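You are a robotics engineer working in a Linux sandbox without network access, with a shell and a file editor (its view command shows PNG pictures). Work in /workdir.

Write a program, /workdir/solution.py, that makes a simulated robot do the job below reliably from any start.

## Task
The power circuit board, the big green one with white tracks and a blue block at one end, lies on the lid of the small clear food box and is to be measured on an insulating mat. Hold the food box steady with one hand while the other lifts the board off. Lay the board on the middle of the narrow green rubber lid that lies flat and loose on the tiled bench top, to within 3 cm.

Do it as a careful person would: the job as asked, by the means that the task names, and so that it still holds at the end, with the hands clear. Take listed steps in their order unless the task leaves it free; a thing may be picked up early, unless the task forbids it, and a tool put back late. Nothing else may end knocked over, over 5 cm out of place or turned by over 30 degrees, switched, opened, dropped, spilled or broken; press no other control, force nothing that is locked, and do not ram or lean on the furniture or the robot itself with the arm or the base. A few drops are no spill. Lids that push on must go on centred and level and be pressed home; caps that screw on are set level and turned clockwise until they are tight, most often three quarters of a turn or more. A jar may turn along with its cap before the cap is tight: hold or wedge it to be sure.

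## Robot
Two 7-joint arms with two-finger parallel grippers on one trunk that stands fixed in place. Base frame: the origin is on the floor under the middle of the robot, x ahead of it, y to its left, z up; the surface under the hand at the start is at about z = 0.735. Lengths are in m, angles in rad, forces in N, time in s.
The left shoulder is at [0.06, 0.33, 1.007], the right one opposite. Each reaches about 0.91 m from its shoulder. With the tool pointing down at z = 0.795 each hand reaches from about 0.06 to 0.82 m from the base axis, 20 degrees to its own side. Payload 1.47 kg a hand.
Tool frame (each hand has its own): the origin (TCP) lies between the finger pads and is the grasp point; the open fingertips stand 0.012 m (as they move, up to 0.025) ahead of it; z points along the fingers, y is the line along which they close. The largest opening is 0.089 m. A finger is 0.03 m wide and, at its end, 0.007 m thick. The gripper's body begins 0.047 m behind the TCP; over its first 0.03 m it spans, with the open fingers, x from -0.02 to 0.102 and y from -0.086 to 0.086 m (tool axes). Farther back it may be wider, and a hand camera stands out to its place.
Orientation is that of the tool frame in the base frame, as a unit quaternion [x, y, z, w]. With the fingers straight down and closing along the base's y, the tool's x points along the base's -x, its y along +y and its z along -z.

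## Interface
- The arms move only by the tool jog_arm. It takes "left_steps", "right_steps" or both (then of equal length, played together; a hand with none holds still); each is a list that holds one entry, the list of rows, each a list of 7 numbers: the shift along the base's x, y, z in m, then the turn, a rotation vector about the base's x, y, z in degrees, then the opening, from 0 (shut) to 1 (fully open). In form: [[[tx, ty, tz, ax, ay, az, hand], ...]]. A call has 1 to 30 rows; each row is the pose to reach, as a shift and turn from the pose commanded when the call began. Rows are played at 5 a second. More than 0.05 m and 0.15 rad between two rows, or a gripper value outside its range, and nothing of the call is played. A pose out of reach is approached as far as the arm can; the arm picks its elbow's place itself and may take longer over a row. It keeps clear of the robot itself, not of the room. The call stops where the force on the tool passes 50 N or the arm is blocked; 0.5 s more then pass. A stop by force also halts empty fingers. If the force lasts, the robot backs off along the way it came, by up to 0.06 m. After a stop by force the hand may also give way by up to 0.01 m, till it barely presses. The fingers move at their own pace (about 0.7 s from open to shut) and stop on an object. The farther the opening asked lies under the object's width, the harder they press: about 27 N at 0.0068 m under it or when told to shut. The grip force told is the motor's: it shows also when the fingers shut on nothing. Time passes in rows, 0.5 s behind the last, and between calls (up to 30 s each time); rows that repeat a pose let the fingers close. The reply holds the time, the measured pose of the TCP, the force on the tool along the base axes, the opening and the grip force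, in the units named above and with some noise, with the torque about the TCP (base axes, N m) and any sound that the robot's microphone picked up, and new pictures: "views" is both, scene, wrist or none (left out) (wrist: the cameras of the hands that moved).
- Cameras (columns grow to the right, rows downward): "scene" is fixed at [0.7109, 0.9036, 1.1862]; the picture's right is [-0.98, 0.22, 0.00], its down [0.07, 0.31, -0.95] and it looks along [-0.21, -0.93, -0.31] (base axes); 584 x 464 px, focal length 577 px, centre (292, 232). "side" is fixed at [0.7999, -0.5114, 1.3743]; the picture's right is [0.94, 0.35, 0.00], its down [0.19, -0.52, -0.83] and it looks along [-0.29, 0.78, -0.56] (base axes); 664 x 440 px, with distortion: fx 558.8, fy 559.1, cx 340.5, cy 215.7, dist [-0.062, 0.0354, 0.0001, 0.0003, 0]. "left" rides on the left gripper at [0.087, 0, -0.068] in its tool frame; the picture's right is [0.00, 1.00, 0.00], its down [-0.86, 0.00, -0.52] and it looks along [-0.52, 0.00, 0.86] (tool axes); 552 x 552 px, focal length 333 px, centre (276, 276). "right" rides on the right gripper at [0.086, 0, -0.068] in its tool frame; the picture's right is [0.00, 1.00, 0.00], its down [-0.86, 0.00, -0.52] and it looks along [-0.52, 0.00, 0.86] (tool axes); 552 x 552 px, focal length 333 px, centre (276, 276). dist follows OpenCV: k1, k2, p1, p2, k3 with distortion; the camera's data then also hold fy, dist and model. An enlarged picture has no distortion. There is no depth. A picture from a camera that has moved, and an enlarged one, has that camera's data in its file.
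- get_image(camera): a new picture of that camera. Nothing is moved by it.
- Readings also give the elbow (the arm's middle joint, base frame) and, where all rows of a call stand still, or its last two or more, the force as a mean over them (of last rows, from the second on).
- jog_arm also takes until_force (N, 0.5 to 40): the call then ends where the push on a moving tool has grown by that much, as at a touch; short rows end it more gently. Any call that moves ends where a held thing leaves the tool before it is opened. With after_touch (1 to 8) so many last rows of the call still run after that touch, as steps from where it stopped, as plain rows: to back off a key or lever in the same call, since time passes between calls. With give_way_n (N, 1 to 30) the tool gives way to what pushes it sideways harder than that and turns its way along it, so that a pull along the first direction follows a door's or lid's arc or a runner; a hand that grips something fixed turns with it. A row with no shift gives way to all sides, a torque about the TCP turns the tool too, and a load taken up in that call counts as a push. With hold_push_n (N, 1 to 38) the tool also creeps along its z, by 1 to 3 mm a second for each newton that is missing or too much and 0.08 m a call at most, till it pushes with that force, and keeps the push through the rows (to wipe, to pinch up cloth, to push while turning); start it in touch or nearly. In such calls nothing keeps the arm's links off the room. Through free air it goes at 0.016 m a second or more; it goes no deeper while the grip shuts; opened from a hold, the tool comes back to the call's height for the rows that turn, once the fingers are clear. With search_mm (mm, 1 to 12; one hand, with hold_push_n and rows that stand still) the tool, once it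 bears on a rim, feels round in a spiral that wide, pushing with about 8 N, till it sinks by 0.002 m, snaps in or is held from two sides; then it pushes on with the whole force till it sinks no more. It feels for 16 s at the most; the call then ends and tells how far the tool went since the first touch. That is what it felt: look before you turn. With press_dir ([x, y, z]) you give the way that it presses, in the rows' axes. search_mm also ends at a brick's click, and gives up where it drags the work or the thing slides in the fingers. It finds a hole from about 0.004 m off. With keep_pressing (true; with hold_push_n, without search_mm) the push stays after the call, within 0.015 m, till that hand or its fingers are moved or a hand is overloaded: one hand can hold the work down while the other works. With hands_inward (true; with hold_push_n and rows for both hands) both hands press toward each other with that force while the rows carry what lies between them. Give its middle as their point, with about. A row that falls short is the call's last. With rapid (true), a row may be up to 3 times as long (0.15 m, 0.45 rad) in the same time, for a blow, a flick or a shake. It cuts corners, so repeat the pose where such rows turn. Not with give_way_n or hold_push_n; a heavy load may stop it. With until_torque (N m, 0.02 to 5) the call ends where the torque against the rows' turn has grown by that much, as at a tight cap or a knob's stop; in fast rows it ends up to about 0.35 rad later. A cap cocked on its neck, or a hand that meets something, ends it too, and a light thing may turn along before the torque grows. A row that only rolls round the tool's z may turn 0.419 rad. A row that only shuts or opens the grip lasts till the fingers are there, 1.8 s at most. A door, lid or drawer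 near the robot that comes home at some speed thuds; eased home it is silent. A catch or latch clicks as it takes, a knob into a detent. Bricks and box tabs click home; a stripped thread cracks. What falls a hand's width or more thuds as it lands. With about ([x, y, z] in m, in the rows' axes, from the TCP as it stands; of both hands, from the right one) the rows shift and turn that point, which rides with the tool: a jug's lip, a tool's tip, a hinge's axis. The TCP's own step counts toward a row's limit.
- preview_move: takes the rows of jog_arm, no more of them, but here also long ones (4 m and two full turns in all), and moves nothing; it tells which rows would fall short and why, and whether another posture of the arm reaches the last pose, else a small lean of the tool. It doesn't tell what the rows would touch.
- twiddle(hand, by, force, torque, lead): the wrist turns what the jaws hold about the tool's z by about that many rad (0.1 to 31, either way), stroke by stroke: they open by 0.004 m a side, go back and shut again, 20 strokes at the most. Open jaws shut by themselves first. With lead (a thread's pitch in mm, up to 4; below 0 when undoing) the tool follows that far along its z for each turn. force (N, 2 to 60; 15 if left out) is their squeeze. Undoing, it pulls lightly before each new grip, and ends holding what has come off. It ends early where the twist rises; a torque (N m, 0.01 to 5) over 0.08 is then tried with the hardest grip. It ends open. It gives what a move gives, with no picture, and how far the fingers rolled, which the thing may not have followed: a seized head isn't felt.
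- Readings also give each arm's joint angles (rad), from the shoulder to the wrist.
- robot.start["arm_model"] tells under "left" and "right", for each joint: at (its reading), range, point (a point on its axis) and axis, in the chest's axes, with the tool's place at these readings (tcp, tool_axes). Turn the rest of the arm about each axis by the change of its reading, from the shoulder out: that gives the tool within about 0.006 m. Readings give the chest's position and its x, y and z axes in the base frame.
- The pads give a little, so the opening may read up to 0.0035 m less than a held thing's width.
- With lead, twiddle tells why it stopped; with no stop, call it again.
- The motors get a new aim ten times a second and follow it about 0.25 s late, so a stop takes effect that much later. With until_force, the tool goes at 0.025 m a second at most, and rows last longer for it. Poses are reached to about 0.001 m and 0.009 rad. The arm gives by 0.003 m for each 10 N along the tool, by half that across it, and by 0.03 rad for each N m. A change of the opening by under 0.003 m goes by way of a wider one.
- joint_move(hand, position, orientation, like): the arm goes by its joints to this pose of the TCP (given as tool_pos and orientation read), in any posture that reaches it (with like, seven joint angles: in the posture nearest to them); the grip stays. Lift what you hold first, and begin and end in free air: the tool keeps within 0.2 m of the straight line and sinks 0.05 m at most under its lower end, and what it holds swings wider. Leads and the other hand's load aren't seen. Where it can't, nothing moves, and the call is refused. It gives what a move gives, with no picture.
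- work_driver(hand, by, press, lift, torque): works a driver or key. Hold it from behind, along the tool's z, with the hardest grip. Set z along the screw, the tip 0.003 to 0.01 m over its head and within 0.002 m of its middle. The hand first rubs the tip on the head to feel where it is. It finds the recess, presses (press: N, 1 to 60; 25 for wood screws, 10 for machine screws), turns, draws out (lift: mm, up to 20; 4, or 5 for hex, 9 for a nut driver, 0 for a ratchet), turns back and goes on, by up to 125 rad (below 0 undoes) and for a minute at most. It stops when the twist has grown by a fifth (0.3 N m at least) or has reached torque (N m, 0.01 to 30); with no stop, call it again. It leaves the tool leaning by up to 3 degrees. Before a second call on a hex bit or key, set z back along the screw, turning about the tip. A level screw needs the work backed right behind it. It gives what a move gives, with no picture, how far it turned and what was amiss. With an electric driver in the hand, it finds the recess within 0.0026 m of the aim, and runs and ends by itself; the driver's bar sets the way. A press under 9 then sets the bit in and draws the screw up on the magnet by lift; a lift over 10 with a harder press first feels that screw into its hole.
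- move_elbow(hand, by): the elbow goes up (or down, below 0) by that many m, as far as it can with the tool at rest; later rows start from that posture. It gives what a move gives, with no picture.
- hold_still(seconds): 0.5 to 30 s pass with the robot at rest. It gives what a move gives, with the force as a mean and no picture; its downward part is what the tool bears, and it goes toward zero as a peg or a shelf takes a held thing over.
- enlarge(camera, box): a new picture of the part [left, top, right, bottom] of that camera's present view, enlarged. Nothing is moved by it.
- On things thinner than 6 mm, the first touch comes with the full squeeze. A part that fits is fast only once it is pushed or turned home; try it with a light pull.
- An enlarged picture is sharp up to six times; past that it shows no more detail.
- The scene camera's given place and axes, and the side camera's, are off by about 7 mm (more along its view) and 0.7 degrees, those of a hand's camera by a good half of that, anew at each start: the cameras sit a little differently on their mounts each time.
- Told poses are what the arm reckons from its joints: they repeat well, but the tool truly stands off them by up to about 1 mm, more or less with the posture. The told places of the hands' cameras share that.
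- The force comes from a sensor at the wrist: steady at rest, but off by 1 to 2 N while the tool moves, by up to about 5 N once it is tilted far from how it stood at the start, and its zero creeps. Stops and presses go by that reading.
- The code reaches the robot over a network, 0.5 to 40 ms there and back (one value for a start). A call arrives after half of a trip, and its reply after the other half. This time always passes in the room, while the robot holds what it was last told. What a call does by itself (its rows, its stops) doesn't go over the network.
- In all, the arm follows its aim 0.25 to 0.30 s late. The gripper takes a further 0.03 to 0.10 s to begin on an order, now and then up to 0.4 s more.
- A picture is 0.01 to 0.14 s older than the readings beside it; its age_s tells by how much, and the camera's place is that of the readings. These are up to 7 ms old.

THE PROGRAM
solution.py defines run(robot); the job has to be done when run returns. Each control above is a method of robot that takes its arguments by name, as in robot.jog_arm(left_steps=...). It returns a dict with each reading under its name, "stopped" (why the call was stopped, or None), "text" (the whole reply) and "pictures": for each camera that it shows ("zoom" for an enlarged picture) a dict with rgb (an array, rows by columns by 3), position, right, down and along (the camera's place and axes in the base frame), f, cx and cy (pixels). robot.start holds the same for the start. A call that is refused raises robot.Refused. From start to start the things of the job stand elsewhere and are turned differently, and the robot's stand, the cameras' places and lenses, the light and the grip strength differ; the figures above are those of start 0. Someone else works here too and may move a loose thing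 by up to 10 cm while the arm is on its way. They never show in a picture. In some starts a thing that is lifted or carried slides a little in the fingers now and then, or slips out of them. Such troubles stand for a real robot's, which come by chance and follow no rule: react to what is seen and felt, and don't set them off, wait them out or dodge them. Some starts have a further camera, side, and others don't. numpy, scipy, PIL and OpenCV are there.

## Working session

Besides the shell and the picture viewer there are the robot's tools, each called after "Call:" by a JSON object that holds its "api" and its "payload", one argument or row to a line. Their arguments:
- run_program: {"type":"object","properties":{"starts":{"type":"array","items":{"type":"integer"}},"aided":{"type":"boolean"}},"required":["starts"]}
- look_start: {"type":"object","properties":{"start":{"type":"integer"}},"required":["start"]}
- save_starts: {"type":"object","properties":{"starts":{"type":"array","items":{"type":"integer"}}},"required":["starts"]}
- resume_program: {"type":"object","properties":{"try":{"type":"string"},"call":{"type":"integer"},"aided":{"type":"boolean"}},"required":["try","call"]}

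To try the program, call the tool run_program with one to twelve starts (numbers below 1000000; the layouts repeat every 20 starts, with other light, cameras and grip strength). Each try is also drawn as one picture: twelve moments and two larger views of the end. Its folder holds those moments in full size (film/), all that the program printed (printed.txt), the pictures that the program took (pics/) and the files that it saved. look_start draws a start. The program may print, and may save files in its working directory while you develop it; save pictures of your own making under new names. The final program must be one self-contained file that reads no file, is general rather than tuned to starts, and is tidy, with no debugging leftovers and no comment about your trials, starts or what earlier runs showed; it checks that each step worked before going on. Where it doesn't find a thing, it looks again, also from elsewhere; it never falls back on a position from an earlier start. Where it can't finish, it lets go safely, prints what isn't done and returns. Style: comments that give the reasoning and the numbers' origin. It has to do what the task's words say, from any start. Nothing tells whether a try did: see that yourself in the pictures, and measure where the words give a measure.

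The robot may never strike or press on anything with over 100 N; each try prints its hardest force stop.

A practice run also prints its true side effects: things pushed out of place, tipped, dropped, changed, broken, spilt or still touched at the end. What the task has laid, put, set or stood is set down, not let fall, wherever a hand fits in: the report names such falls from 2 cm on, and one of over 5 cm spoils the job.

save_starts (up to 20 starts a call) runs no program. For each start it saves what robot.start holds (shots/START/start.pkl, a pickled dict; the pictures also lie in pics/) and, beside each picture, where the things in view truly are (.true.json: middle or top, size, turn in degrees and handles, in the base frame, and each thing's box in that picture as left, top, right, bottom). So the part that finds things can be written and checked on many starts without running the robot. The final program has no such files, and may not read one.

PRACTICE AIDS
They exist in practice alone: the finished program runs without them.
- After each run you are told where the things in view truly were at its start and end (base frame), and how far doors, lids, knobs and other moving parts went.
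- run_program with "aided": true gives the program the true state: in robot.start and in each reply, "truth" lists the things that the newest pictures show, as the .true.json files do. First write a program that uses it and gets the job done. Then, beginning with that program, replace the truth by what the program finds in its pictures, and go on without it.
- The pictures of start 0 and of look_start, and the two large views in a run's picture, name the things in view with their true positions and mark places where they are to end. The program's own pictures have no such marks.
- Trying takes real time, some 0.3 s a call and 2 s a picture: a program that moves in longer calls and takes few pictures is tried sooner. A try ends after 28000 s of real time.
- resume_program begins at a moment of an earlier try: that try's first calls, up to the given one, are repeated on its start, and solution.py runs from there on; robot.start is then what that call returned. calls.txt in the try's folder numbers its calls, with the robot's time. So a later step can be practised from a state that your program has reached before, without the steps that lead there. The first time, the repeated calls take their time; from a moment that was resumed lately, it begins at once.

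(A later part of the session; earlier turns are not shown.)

```bash
cd /workdir && ls && cat final.sh && wc -l src/*.py && cat src/a_vision.py
```

```text
board_top.npy
devlib.py
e1.py
e2.py
e3.py
e4.py
final.sh
final_v1.py
kin.py
m10968.pkl
mk.sh
mont.py
parts_rows.txt
pics
pv.py
rd.py
runs
shots
show.py
sm.sh
sm2.sh
solution.py
src
src_old1
start0
t1.py
t10.py
t11.py
t12.py
t2.py
t3.py
t4.py
t5.py
t6.py
t7.py
t8.py
t9.py
tab.py
v
cat src/a_vision.py src/b_motion.py | grep -v "self.note(" | python3 -c "
import sys,re
s=sys.stdin.read()
s=re.sub(r'\n{4,}', '\n\n\n', s)
sys.stdout.write(s)" > solution.py
python3 -c "import solution"
  561 src/a_vision.py
  641 src/b_motion.py
   23 src/x_probe.py
   36 src/y_flip.py
   38 src/y_inject.py
   12 src/y_resume.py
   44 src/z_dev.py
 1355 total
"""Lift the power board off the food box, which the other hand holds, and lay it on the rubber lid.

The loose rubber lid is called "the mat" here, to tell it from the lid of the food box.
Lengths are in m and angles in degrees, unless a name or a comment says otherwise.
"""
from collections import namedtuple
from contextlib import suppress
from itertools import product

import cv2
import numpy as np
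from scipy.optimize import least_squares, minimize
from scipy.spatial.transform import Rotation

# ---------------------------------------------------------------------------------------------
# The things, as measured on the things themselves. None of this says where they are.
# ---------------------------------------------------------------------------------------------
BENCH_Z = 0.735                # from the robot's description; every set-down is felt, not assumed
BOARD_HALF = (0.078, 0.032)    # half length (with the blue block) and half width
BOARD_LEGS = 0.0195            # its parts hang below it: the face with the tracks is this high
# Middle lines of the five wide white tracks, in mm. The board's frame has its origin in the
# middle of that face, x toward the blue block and z out of the face.
TRACKS_MM = (
    ((-52.8, 19.5), (-48.2, 24.2), (-11.6, 24.2), (-5.6, 18.2), (18.6, 18.2), (30.6, 6.2), (30.6, -11.8)),
    ((-33.8, 11.2), (14.6, 11.2), (23.6, 2.2), (23.6, -17.8)),
    ((-21.8, 4.2), (10.5, 4.2), (16.5, -1.8), (16.5, -21.9), (8.4, -26.0)),
    ((26.6, 25.3), (38.6, 25.3), (48.6, 14.3), (58.6, 9.2), (58.6, -13.8)),
    ((-52.5, -18.6), (-48.0, -22.0), (-15.6, -22.0), (-8.5, -14.9)),
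)
TRACK_WIDTH_MM = 2.8
PADS_MM = ((-56.0, 16.2), (-56.0, -16.0))    # two round white pads, 8 mm across
# The side with the parts, which is up if the board turns over in a fall. Its frame is then turned
# over too (OTHER_SIDE), so that z is up and the origin level with the tallest parts. A sign is a
# square of 2 mm, x along the lines and y down them. It gives the brightness, dark to light: 0 to 9
# on the base, a to j on parts 9 mm high, A to J on parts 18 mm high.
PARTS_MAP = """
899999888999888999878887788877889999999999hi99999998889888766664567777GHHHHHHH
888899999998878889889998898877888999999998ii99998777788874333333335677GHHHHHHH
8857888989887667668889999887668778999jj986hjj89988876777FEFFDEEF334677GHHHHHHH
8857888877887665545567998886556hhij865i88fhhii8878786775DDDDDDCE333567GHHHHHHH
8778887876676555433446777776ffhjjgh667556ijihii7ih775555DDDDDDCE333356GHHHHHHH
888888886787554443333566777hjjhiiff576434ijighhhhhhe4456DDDDDDCC333345GHHHHHHH
78888887888765EEEEEEE446666gijhihdc5654333he45ghgffff455DDDDDDCD323343GHHHHHHH
88888888887765GEEEEEE33456hihfijidb45433356566jigfffff43DDDDDDCD323354GHHHHHHH
87788888888645GEEEEEE11346ijidfjic234433466666iifeeed334DDDDDDDE323346GHHHHHHH
88888888888654FEEEEEE11245gjhcbec33ee3dd3666665fe4433445DDDDDDDD332233GHHHHHHH
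88888888888644GEEEEEE112465e344441ddeeede356g54455543343DDDDDDDD332343GHHHHHHH
88888866888644FEDEEEE112455555542bdddcdbdefgfff545543323DDDDDDDD223566GHHHHHHH
88788876677644GEEEEEE1124566555eabccabcbbceeeeddee544544DDDDDDDE2245677666....
78888886557664FEEEEEE22345fffeegfdabfhdabcccdeeddf654633DDDDDDDE2246777878....
78888865555654FEEEEEE22345egiffhidabijgacc12244444654652DDDDDDDE2346788888....
78888768854554EEEEEEE12345ejjhdhieabijgabb13455555655554DDDDDDDE2346788888....
68887555554444EEEEEEE12345dijhcghdabijgaabb245555f755665DDDDDDDE2447888889....
87775666655644EEEEEEE12244defddgheacijgbbbbcef66gg754677g87432344467888889....
88776577865655EEEEEEE1002532355fgebafgeadeefggfgfg6e456ii76665555666789888....
88778656854455EEEEEEE0002454565dcbaabbaacghhigfe7ffef66gg66644445555688889....
88888765665665GEEEEEE102333555edcaab11001fghhhff5ffffgff554446777778888889....
88875554455765GEEEEEE01354446gffcccab102333hiiiiiggggfef543467777888888889....
88865566543555FEEEEEE00246435gjjed3dd3335677jjjj99igggfdd24566777788888889....
89887678854333FEEEEEE00023323gjjgd4fee5ddde667jjifdfggfcd25766777788888889....
88787777765454DEEEEEE123345edfhgeeeeeeddddddddghfddeghede46677767777788659....
88777777765666DDDDDDD345666fffhge5deeeeeeeeedcdddddeggeff66656657777777659....
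887677776467655333335566666hiifg565iiheedbbccccedddeeeffg67767447788888889....
887677767767776543466666ggggiif566fijhe44cddddeeffe4effgg66777656777777677....
875677776767776676666667hggfggf555fghHHHHHHHHHHHHHHIIIIIIIIIIH645532233334....
874678777677777777777777hhhhg6677ggfeJJJIIIIIIIIIIIIIIIIIIIIII................
8887888888877777888888887777777777764IJJIIIIIIIIIIIIIIIIIIIIII................
8887888888888888788888877777777776655IIHHHHHHHHHHHHHHHGHHGGGGG................
"""
BLUE_BLOCK = (0.071, -0.0195, -0.009)    # its middle, in that frame
TALL_PARTS = (0.04, 0.0027, 0.0)         # midway between the heat sink and a dark block, 59 mm across

# A flat green rectangle with round corners. green is the least greenness (see View) that counts
# as part of it. Glare pales the mat to 0.1, while the tiles round it stay under 0.02; the box's
# lid has to be told from the clear box under it, which it tints up to 0.1.
Plate = namedtuple("Plate", "half radius thick green")
MAT = Plate((0.0675, 0.039), 0.014, 0.005, 0.05)
BOX_LID = Plate((0.067, 0.049), 0.017, 0.004, 0.13)
LID_OVERHANG = 0.004           # the box's lid stands out over its walls by this much

UP = np.array([0.0, 0.0, 1.0])


# ---------------------------------------------------------------------------------------------
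# Geometry
# ---------------------------------------------------------------------------------------------
class Pose:
    """A frame: its origin p and its axes, the columns of R."""

    def __init__(self, p=(0, 0, 0), R=np.eye(3)):
        self.p, self.R = np.array(p, float), np.array(R, float)

    def __matmul__(self, other):
        return Pose(self.at(other.p), self.R @ other.R)

    def at(self, points):
        return np.asarray(points, float) @ self.R.T + self.p

    def inverse(self):
        return Pose(-self.p @ self.R, self.R.T)

    def moved(self, shift):
        return Pose(self.p + shift, self.R)

    def nudged(self, change):
        """Shifted by change[:3] and turned by change[3:] (rad), both in its own axes."""
        return self @ Pose(change[:3], Rotation.from_rotvec(change[3:]).as_matrix())

    def angle_to(self, other):
        return np.degrees(Rotation.from_matrix(self.R.T @ other.R).magnitude())

    @property
    def yaw(self):
        return np.degrees(np.arctan2(self.R[1, 0], self.R[0, 0]))

    @property
    def tilt(self):
        return np.degrees(np.arccos(np.clip(self.R[2, 2], -1, 1)))


def turn(axis, angle):
    return Rotation.from_euler(axis, angle, degrees=True).as_matrix()


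def level(p, yaw=0.0):
    return Pose(p, turn("z", yaw))


def heading(yaw):
    return turn("z", yaw)[:, 0]


def bearing(vector):
    return np.degrees(np.arctan2(vector[1], vector[0]))


def wrap(angle, period=360.0):
    return (angle + period / 2) % period - period / 2


def block(xs, ys, zs):
    return np.array(list(product(xs, ys, zs)), float)


def apart(a, b):
    """The level distance between two frames."""
    return np.linalg.norm((a.p - b.p)[:2])


OTHER_SIDE = Pose((0, 0, -BOARD_LEGS), turn("x", 180))
# The board with all its parts, and 1.5 mm to spare: what it can hide in a picture.
BOARD_HULL = block((-0.0795, 0.0795), (-0.0335, 0.0335), (-BOARD_LEGS, 0.003))
# The box with its lid, from the lid's top face down, and 5 mm to spare.
BOX_HULL = block((-0.072, 0.072), (-0.054, 0.054), (-0.038, 0.005))


# ---------------------------------------------------------------------------------------------
# Pictures
# ---------------------------------------------------------------------------------------------
class View:
    """A picture with its camera. mount is the camera's error on its mount, as far as known."""

    def __init__(self, picture, mount=np.zeros(6)):
        self.f, self.centre = picture["f"], np.array([picture["cx"], picture["cy"]]) - 0.5
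        self.told = Pose(picture["position"], np.c_[picture["right"], picture["down"], picture["along"]])
        self.camera = self.told.nudged(mount)
        rgb = np.ascontiguousarray(picture["rgb"])
        if picture.get("dist") is not None:
            lens = np.array([[self.f, 0, self.centre[0]], [0, picture.get("fy", self.f), self.centre[1]], [0, 0, 1]])
            ideal = np.array([[self.f, 0, self.centre[0]], [0, self.f, self.centre[1]], [0, 0, 1]])
            rgb = cv2.undistort(rgb, lens, np.asarray(picture["dist"], float), None, ideal)
        red, green, blue = cv2.split(rgb.astype(np.float32))
        self.red = red                  # white tracks on green differ most in red
        self.green_edge = green - red   # linear in the light, so blur does not shift its edges
        # Greenness is a ratio, which shade and exposure leave alone; what is as blue has none.
        red, green, blue = (cv2.GaussianBlur(c, (0, 0), 0.8) + 6 for c in (red, green, blue))
        self.greenness = (green - red) / (green + red) * (green > 1.07 * blue)
        self.blue = (blue > 1.7 * red) & (blue > 1.3 * green)    # the block has about 3 and 1.8
        self.lightness = np.log(red + green + blue + 40)
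        self.open = np.ones_like(red)   # 0 where a known thing hides the scene

    def green(self, least):
        return (self.greenness > least).astype(np.float32)

    def pixels(self, points):
        local = self.camera.inverse().at(points)
        return self.centre + self.f * local[..., :2] / np.maximum(local[..., 2:], 1e-3)

    def rays(self, pixels):
        """Directions in the camera's own axes."""
        flat = (np.asarray(pixels, float) - self.centre) / self.f
        return np.concatenate([flat, np.ones_like(flat[..., :1])], -1)

    def on_level(self, pixel, z):
        """The point at height z that a pixel shows, or None if it looks nearly level or up."""
        ray = self.camera.R @ self.rays(pixel)
        drop = self.camera.p[2] - z
        return self.camera.p - ray * drop / ray[2] if ray[2] < -0.2 and drop > 0.03 else None

    def sample(self, channel, points):
        """The channel's values at a two-dimensional array of points; 0 outside the picture."""
        return cv2.remap(channel, self.pixels(points).astype(np.float32), None, cv2.INTER_LINEAR)

    def hide(self, corners):
        """Notes that the convex body with these corners stands before the scene."""
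        if self.camera.inverse().at(corners)[:, 2].max() > 0.02:
            outline = np.clip(self.pixels(corners), -1e4, 1e4).round().astype(np.int32)
            cv2.fillConvexPoly(self.open, cv2.convexHull(outline), 0.0)


def grid(reach, step):
    """A square of points in a frame's xy plane: x along the columns, y along the rows."""
    line = np.arange(-round(reach / step), round(reach / step) + 1) * step
    x, y = np.meshgrid(line, line)
    return np.dstack([x, y, np.zeros_like(x)])


def turned_copies(image, yaws):
    middle = ((image.shape[1] - 1) / 2, (image.shape[0] - 1) / 2)
    return {yaw: cv2.warpAffine(image, cv2.getRotationMatrix2D(middle, -float(yaw), 1), image.shape[::-1])
            for yaw in yaws}


def best_match(image, patterns, step, pull=0.0):
    """The score and the pose, from the image's middle, of the turned pattern that fits best.

    pull is the score that a match loses for each m that it lies from the middle.
    """
    size = len(next(iter(patterns.values())))
    shifts = grid((len(image) - size) / 2 * step, step)
    cost = pull * np.linalg.norm(shifts, axis=2)
    best = (-np.inf, None)
    for yaw, pattern in patterns.items():
        _, score, _, (column, row) = cv2.minMaxLoc(cv2.matchTemplate(image, pattern, cv2.TM_CCORR) - cost)
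        if score > best[0]:
            best = (score, level(shifts[row, column], yaw))
    return best


def peaks(response, offsets):
    """Each row's highest value, and its offset refined by a parabola."""
    rows = np.arange(len(response))
    index = np.argmax(response[:, 1:-1], axis=1) + 1
    before, top, after = (response[rows, index + k] for k in (-1, 0, 1))
    shift = np.clip(0.5 * (before - after) / np.minimum(before - 2 * top + after, -1e-6), -1, 1)
    return top, offsets[index] + shift * (offsets[1] - offsets[0])


# ---------------------------------------------------------------------------------------------
# The board: found by its tracks, or by its parts; either give its whole pose from one picture
# ---------------------------------------------------------------------------------------------
Sighting = namedtuple("Sighting", "pose share view parts_up", defaults=[False])
# The share of the tracks that a fit finds: at most 0.35 by chance in the clutter, at most 0.7 with
# the tilt the wrong way round, and over 0.8 in a clear view.
LEAST_SHARE, SURE_SHARE = 0.55, 0.8
SEARCH_STEP = 0.0015           # m a pixel in the coarse search: half a track's width


def fine_lines(image):
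    """Keeps details of a track's width and evens out their contrast, against glare and shade."""
    detail = cv2.GaussianBlur(image, (0, 0), 0.9) - cv2.GaussianBlur(image, (0, 0), 2.5)
    return detail / np.sqrt(cv2.GaussianBlur(detail * detail, (0, 0), 5) + 9)


def board_patterns():
    """The tracks as the coarse search sees them, every 4 degrees (2 mm at the tracks' ends)."""
    size, fine = 97, 8
    per_mm = fine / (SEARCH_STEP * 1000)
    image = np.zeros((size * fine, size * fine), np.float32)

    def spots(mm):
        return (np.array(mm) * per_mm + (size * fine - 1) / 2).round().astype(np.int32)

    cv2.polylines(image, [spots(track) for track in TRACKS_MM], False, 150.0, round(TRACK_WIDTH_MM * per_mm))
    for pad in PADS_MM:
        cv2.circle(image, spots(pad).tolist(), round(4 * per_mm), 150.0, -1)
    image = cv2.resize(image, (size, size), interpolation=cv2.INTER_AREA)
    detail = cv2.GaussianBlur(image, (0, 0), 0.9) - cv2.GaussianBlur(image, (0, 0), 2.5)
    return turned_copies(detail, range(-180, 180, 4))


def track_points():
    """Points every 2.5 mm on the tracks, short of their bends, and the directions across."""
    points, normals = [], []
    for track in TRACKS_MM:
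        corners = np.c_[track, np.zeros(len(track))]
        for start, end in zip(corners, corners[1:]):
            length = np.linalg.norm(end - start)
            along = (end - start) / length
            for distance in np.arange(2.5, length - 2.4, 2.5):
                points.append((start + distance * along) / 1000)
                normals.append(np.cross(UP, along))
    return np.array(points), np.array(normals)


BOARD_PATTERNS = board_patterns()
TRACK_POINTS, TRACK_NORMALS = track_points()


def misses_mm(camera, pose, rays, points, normals):
    """How far the rays land in the pose's xy plane from the lines through the points."""
    local = pose.inverse() @ camera
    rays = rays @ local.R.T
    hits = local.p - rays * (local.p[2] / rays[:, 2:])
    return 1000 * np.sum((hits - points) * normals, axis=1)


def fit_board(view, pose):
    """Draws a rough pose onto the tracks. share tells how much of them was really seen there."""
    step = 0.00025
    across = np.arange(-16, 17) * step
    kernel = np.where(np.abs(across) < TRACK_WIDTH_MM / 2000, 1.0, 0.0)
    kernel = cv2.GaussianBlur(kernel[None], (0, 0), 1.5)[0]
    kernel = (kernel - kernel.mean()) / np.linalg.norm(kernel - kernel.mean())
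    # The search across each track narrows; it starts at half the 7 mm between two tracks.
    for reach in (14, 12, 8, 6, 4):
        offsets = np.arange(-reach - 16, reach + 17) * step
        lines = TRACK_POINTS[:, None] + offsets[:, None] * TRACK_NORMALS[:, None]
        along = 0.001 * np.cross(TRACK_NORMALS, UP)[:, None]
        profiles = sum(view.sample(view.red, pose.at(lines + k * along)) for k in (-1, 0, 1)) / 3
        windows = np.lib.stride_tricks.sliding_window_view(profiles, len(kernel), axis=1)
        likeness = windows @ kernel / (np.sqrt(len(kernel)) * (windows.std(axis=2) + 2))
        top, found = peaks(likeness, offsets[16:-16])
        good = top > 0.55
        if good.mean() < 0.25:
            return None
        points, normals = TRACK_POINTS[good], TRACK_NORMALS[good]
        rays = view.rays(view.pixels(pose.at(points + found[good, None] * normals)))
        # A faint pull toward the present tilt steadies far views, which hardly show it.
        change = least_squares(
            lambda x: np.r_[misses_mm(view.camera, pose.nudged(x), rays, points, normals), 3 * x[3:5]],
            np.zeros(6), loss="soft_l1", f_scale=0.05 * reach, x_scale=[1, 1, 1, 15, 15, 15], max_nfev=12).x
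        pose = pose.nudged(change)
    close = np.abs(misses_mm(view.camera, pose, rays, points, normals)) < 0.45
    return Sighting(pose, close.sum() / len(TRACK_POINTS), view)


def mirrored(view, pose):
    """The board tilted the other way to the line of sight: it makes nearly the same picture."""
    sight = (pose.p - view.camera.p) / np.linalg.norm(pose.p - view.camera.p)
    return Pose(pose.p, (np.eye(3) - 2 * np.outer(sight, sight)) @ pose.R * (1, 1, -1))


def best_of(sightings):
    """Takes sightings until one is beyond doubt, and returns the best of them, or None."""
    best = None
    for sighting in filter(None, sightings):
        if sighting.share > (best.share if best else LEAST_SHARE):
            best = sighting
            if best.share > SURE_SHARE:
                break
    return best


def match_board(view, planes, yaws):
    """Yields fits of the best coarse matches round the origins of these frames."""
    points = grid(0.13, SEARCH_STEP)
    patterns = {yaw: BOARD_PATTERNS[yaw] for yaw in yaws}
    matches = []
    for plane in planes:
        image = fine_lines(view.sample(view.red, plane.at(points)))
        score, pose = best_match(image, patterns, SEARCH_STEP)
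        matches.append((score, plane @ pose))
    for _, pose in sorted(matches, key=lambda match: -match[0])[:3]:
        sighting = fit_board(view, pose)
        if sighting:
            yield sighting
            yield fit_board(view, mirrored(view, sighting.pose))


def follow_board(view, expected):
    """The board at or near one of these poses, or None."""
    return best_of(match_board(view, expected, range(-8, 9, 4)))


def part_points():
    """The squares of the map as points on top of the parts, and their brightness; -1 beside them."""
    signs = "0123456789abcdefghijABCDEFGHIJ"
    codes = np.array([[signs.find(sign) for sign in line] for line in PARTS_MAP.split()])
    y, x = (2 * index - (size - 1) for index, size in zip(np.indices(codes.shape), codes.shape))
    return np.dstack([x, y, codes // 10 * 9 - 18]) / 1000, np.where(codes < 0, -1, codes % 10)


PART_POINTS, PART_LIGHTNESS = part_points()


def parts_likeness(view, pose):
    """The correlation of the map with the picture: up to 0.5 by chance, over 0.7 from near."""
    points = pose.at(PART_POINTS)
    shown = (view.sample(view.open, points) > 0.99) & (PART_LIGHTNESS >= 0)
    if shown.mean() < 0.6:
        return 0.0
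    # Shapes over 2 cm are taken out, as the tiles make such patterns too.
    images = [(image - image[shown].mean()) * shown for image in (view.sample(view.lightness, points), PART_LIGHTNESS)]
    seen, known = (np.ravel(cv2.GaussianBlur(im, (0, 0), 0.8) - cv2.GaussianBlur(im, (0, 0), 5)) for im in images)
    return seen @ known / (np.linalg.norm(seen) * np.linalg.norm(known) + 1e-6)


def fit_parts(view, pose):
    """Draws a rough pose of the overturned board onto its parts. Returns a sure sighting or None."""
    steps = np.repeat([0.004, 0.06], 3)
    options = dict(initial_simplex=np.eye(7, 6, -1), xatol=0.05, fatol=0.001)
    for _ in range(2):
        # Height and tilt show but weakly, so a faint pull keeps them as they are.
        change = minimize(lambda x: 0.002 * x[2:5] @ x[2:5] - parts_likeness(view, pose.nudged(x * steps)),
                          np.zeros(6), method="Nelder-Mead", options=options).x
        pose = pose.nudged(change * steps)
    return Sighting(pose, 1.0, view, parts_up=True) if parts_likeness(view, pose) > 0.62 else None


def find_parts(view):
    """The overturned board, tried every way round the largest blue patches, or None."""
    _, _, stats, spots = cv2.connectedComponentsWithStats(view.blue.astype(np.uint8))
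    largest = 1 + np.argsort(-stats[1:, cv2.CC_STAT_AREA])[:4]
    heights = BENCH_Z + np.r_[0.011, 0.02:0.11:0.015]    # from the bench up to the box's lid
    places = [view.on_level(spots[index], z) for index, z in product(largest, heights)]
    poses = [level(place, yaw) @ Pose(BLUE_BLOCK).inverse()
             for place in places if place is not None for yaw in range(0, 360, 5)]
    poses.sort(key=lambda pose: -parts_likeness(view, pose))
    return best_of(fit_parts(view, pose) for pose in poses[:4])


def find_board(view, fallen=False):
    """The board at any of the places where thin white lines run on green, or None.

    A board that has fallen may be overturned or lean any way; the match bears 20 degrees of tilt.
    """
    overturned = fallen and find_parts(view)
    if overturned:
        return overturned
    lines = cv2.morphologyEx(view.red, cv2.MORPH_TOPHAT, np.ones((11, 11), np.uint8))
    busy = cv2.GaussianBlur(np.minimum(lines, 80) * cv2.GaussianBlur(view.green(0.13), (0, 0), 4), (0, 0), 18)
    leaning = [turn("z", way) @ turn("y", tilt) for tilt, step in ((30, 60), (55, 40)) for way in range(0, 360, step)]
    for _ in range(3):
        spot = cv2.minMaxLoc(busy)[3]
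        cv2.circle(busy, spot, 55, 0.0, -1)
        # Heights from the bench to 0.15 m above it, in steps of 5 % in the board's apparent size.
        middles, z = [], BENCH_Z + BOARD_LEGS
        while z < BENCH_Z + 0.15 and view.on_level(spot, z) is not None:
            middles.append(view.on_level(spot, z))
            z += 0.05 * (view.camera.p[2] - z)
        searches = [[Pose(p) for p in middles]]
        if fallen:
            searches.append([Pose(p, R) for p, R in product(middles[:-1:2], leaning)
                             if R[:, 2] @ (view.camera.p - p) > 0.1])
        sighting = best_of(fit for planes in searches for fit in match_board(view, planes, BOARD_PATTERNS))
        if sighting:
            return sighting
    return None


def solve_mounts(groups):
    """The hand cameras' errors on their mounts, from a group of views of the resting board each.

    Solved together, each camera checks the other along its line of sight, where it is least sure.
    Returns the errors, the board's pose, and the largest distance left between it and a view's.
    """
    guess = groups[0][0].pose
    mount_spread = np.r_[[0.004] * 3, [0.007] * 3]    # the mounts are off by 4 mm and 0.4 degrees
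    view_spread = np.r_[[0.001] * 3, [0.004] * 3]     # what the arm's own errors add to each view

    def misses(board, mounts):
        gaps = [guess.nudged(board).inverse() @ seen.view.told.nudged(mount) @ seen.view.camera.inverse() @ seen.pose
                for mount, group in zip(mounts, groups) for seen in group]
        return np.array([np.r_[gap.p, Rotation.from_matrix(gap.R).as_rotvec()] for gap in gaps])

    def costs(x):
        board, *mounts = x.reshape(-1, 6)
        return np.r_[misses(board, mounts) / view_spread, mounts / mount_spread].ravel()

    board, *mounts = least_squares(costs, np.zeros(6 + 6 * len(groups))).x.reshape(-1, 6)
    return mounts, guess.nudged(board), np.linalg.norm(misses(board, mounts)[:, :3], axis=1).max()


# ---------------------------------------------------------------------------------------------
# The two green lids: found by colour and size, then fitted to their outline
# ---------------------------------------------------------------------------------------------
PlateFit = namedtuple("PlateFit", "pose seen agreed")


def plate_distance(plate, points):
    """The distance of points, in the plate's frame, from its outline; below 0 inside."""
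    over = np.abs(points[..., :2]) - plate.half + plate.radius
    return np.linalg.norm(np.maximum(over, 0), axis=-1) + np.minimum(over.max(axis=-1), 0) - plate.radius


def plate_outline(plate):
    """Points about 3 mm apart on the plate's outline, and their outward directions."""
    points, normals = [], []
    for quarter in range(4):
        out, half = plate.half[quarter % 2], plate.half[1 - quarter % 2] - plate.radius
        side = [((out, along, 0), heading(0)) for along in np.arange(-half, half, 0.003)]
        corner = [((out - plate.radius, half, 0) + plate.radius * heading(a), heading(a)) for a in range(0, 90, 13)]
        for point, normal in side + corner:
            points.append(turn("z", 90 * quarter) @ point)
            normals.append(turn("z", 90 * quarter) @ normal)
    return np.array(points), np.array(normals)


def plate_edges(view, plate, pose, reach):
    """For each outline point: is it in view, does the green end within reach, and how far out?"""
    points, normals = plate_outline(plate)
    # Where a side faces the camera, the green ends at that side's lower edge.
    facing = np.sum((view.camera.p - pose.at(points)) * (normals @ pose.R.T), axis=1) > 0
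    rim = points - np.outer(facing, plate.thick * UP)
    offsets = np.arange(-reach, reach + 1e-6, 0.00025)
    lines = pose.at(rim[:, None] + offsets[:, None] * normals[:, None])
    green = view.sample(view.green(plate.green), lines)
    seen = view.sample(view.open, lines)[:, len(offsets) // 3:].min(axis=1) > 0.99
    profiles = cv2.GaussianBlur(view.sample(view.green_edge, lines), (0, 0), sigmaX=2, sigmaY=0.1)
    return seen, seen & (green[:, 0] > 0.5) & (green[:, -1] < 0.5), peaks(-np.gradient(profiles, axis=1), offsets)[1]


def fit_plate(views, plate, around, reach):
    """Fits the plate's top face, level at the height of around and within reach of it.

    seen is the share of its outline that is in some view, agreed the share of that which really
    has green inside and none outside.
    """
    step = 0.002
    pattern = (plate_distance(plate, grid(0.086, step)) < 0).astype(np.float32)
    # Green speaks for the plate, other colours against it, and what is hidden says nothing.
    evidence = sum(view.sample((2 * view.green(plate.green) - 1) * view.open, around + grid(0.086 + reach, step))
                   for view in views)
    # The pull, 2 pixels' worth for each step, decides where hidden sides leave the place open.
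    _, offset = best_match(evidence, turned_copies(pattern, range(0, 180, 3)), step, pull=2 / step)
    pose = offset.moved(around)

    points, normals = plate_outline(plate)
    levers = np.c_[normals[:, :2], np.cross(points, normals)[:, 2]]
    for reach in (0.006, 0.004):
        seen, good, found = map(np.array, zip(*(plate_edges(view, plate, pose, reach) for view in views)))
        if good.sum() < 8:
            break
        # The faint pull toward no change settles a direction in which no side is in view.
        x = least_squares(lambda x: np.r_[(levers @ x - found)[good], 0.3 * x * (1, 1, 0.06)] * 1000, np.zeros(3),
                          loss="soft_l1", f_scale=0.5).x
        pose = pose.nudged([x[0], x[1], 0, 0, 0, x[2]])
    seen, good = seen.any(axis=0), good.any(axis=0)
    return PlateFit(pose, seen.mean(), good.sum() / max(seen.sum(), 1))


def find_mat(views, last):
    """The green patch on the bench that has the mat's outline, or None. last is its last pose.

    The farther from there a patch lies, the more of its outline has to show: one long side where
    the board may be covering it, half within the 10 cm that someone may shift it, else nearly all.
    """
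    places = [last.p] if last else []
    for view in views:
        _, _, stats, middles = cv2.connectedComponentsWithStats((view.green(MAT.green) * view.open).astype(np.uint8))
        largest = 1 + np.argsort(-stats[1:, cv2.CC_STAT_AREA])[:6]
        places += [view.on_level(middles[index], BENCH_Z + MAT.thick)
                   for index in largest if stats[index, cv2.CC_STAT_AREA] > 200]
    for place in places:
        if place is not None:
            fit = fit_plate(views, MAT, place, 0.045)
            shift = apart(fit.pose, last) if last else np.inf
            if fit.agreed > 0.85 and fit.seen > (0.2 if shift < 0.02 else 0.45 if shift < 0.13 else 0.85):
                return fit.pose
    return None
```

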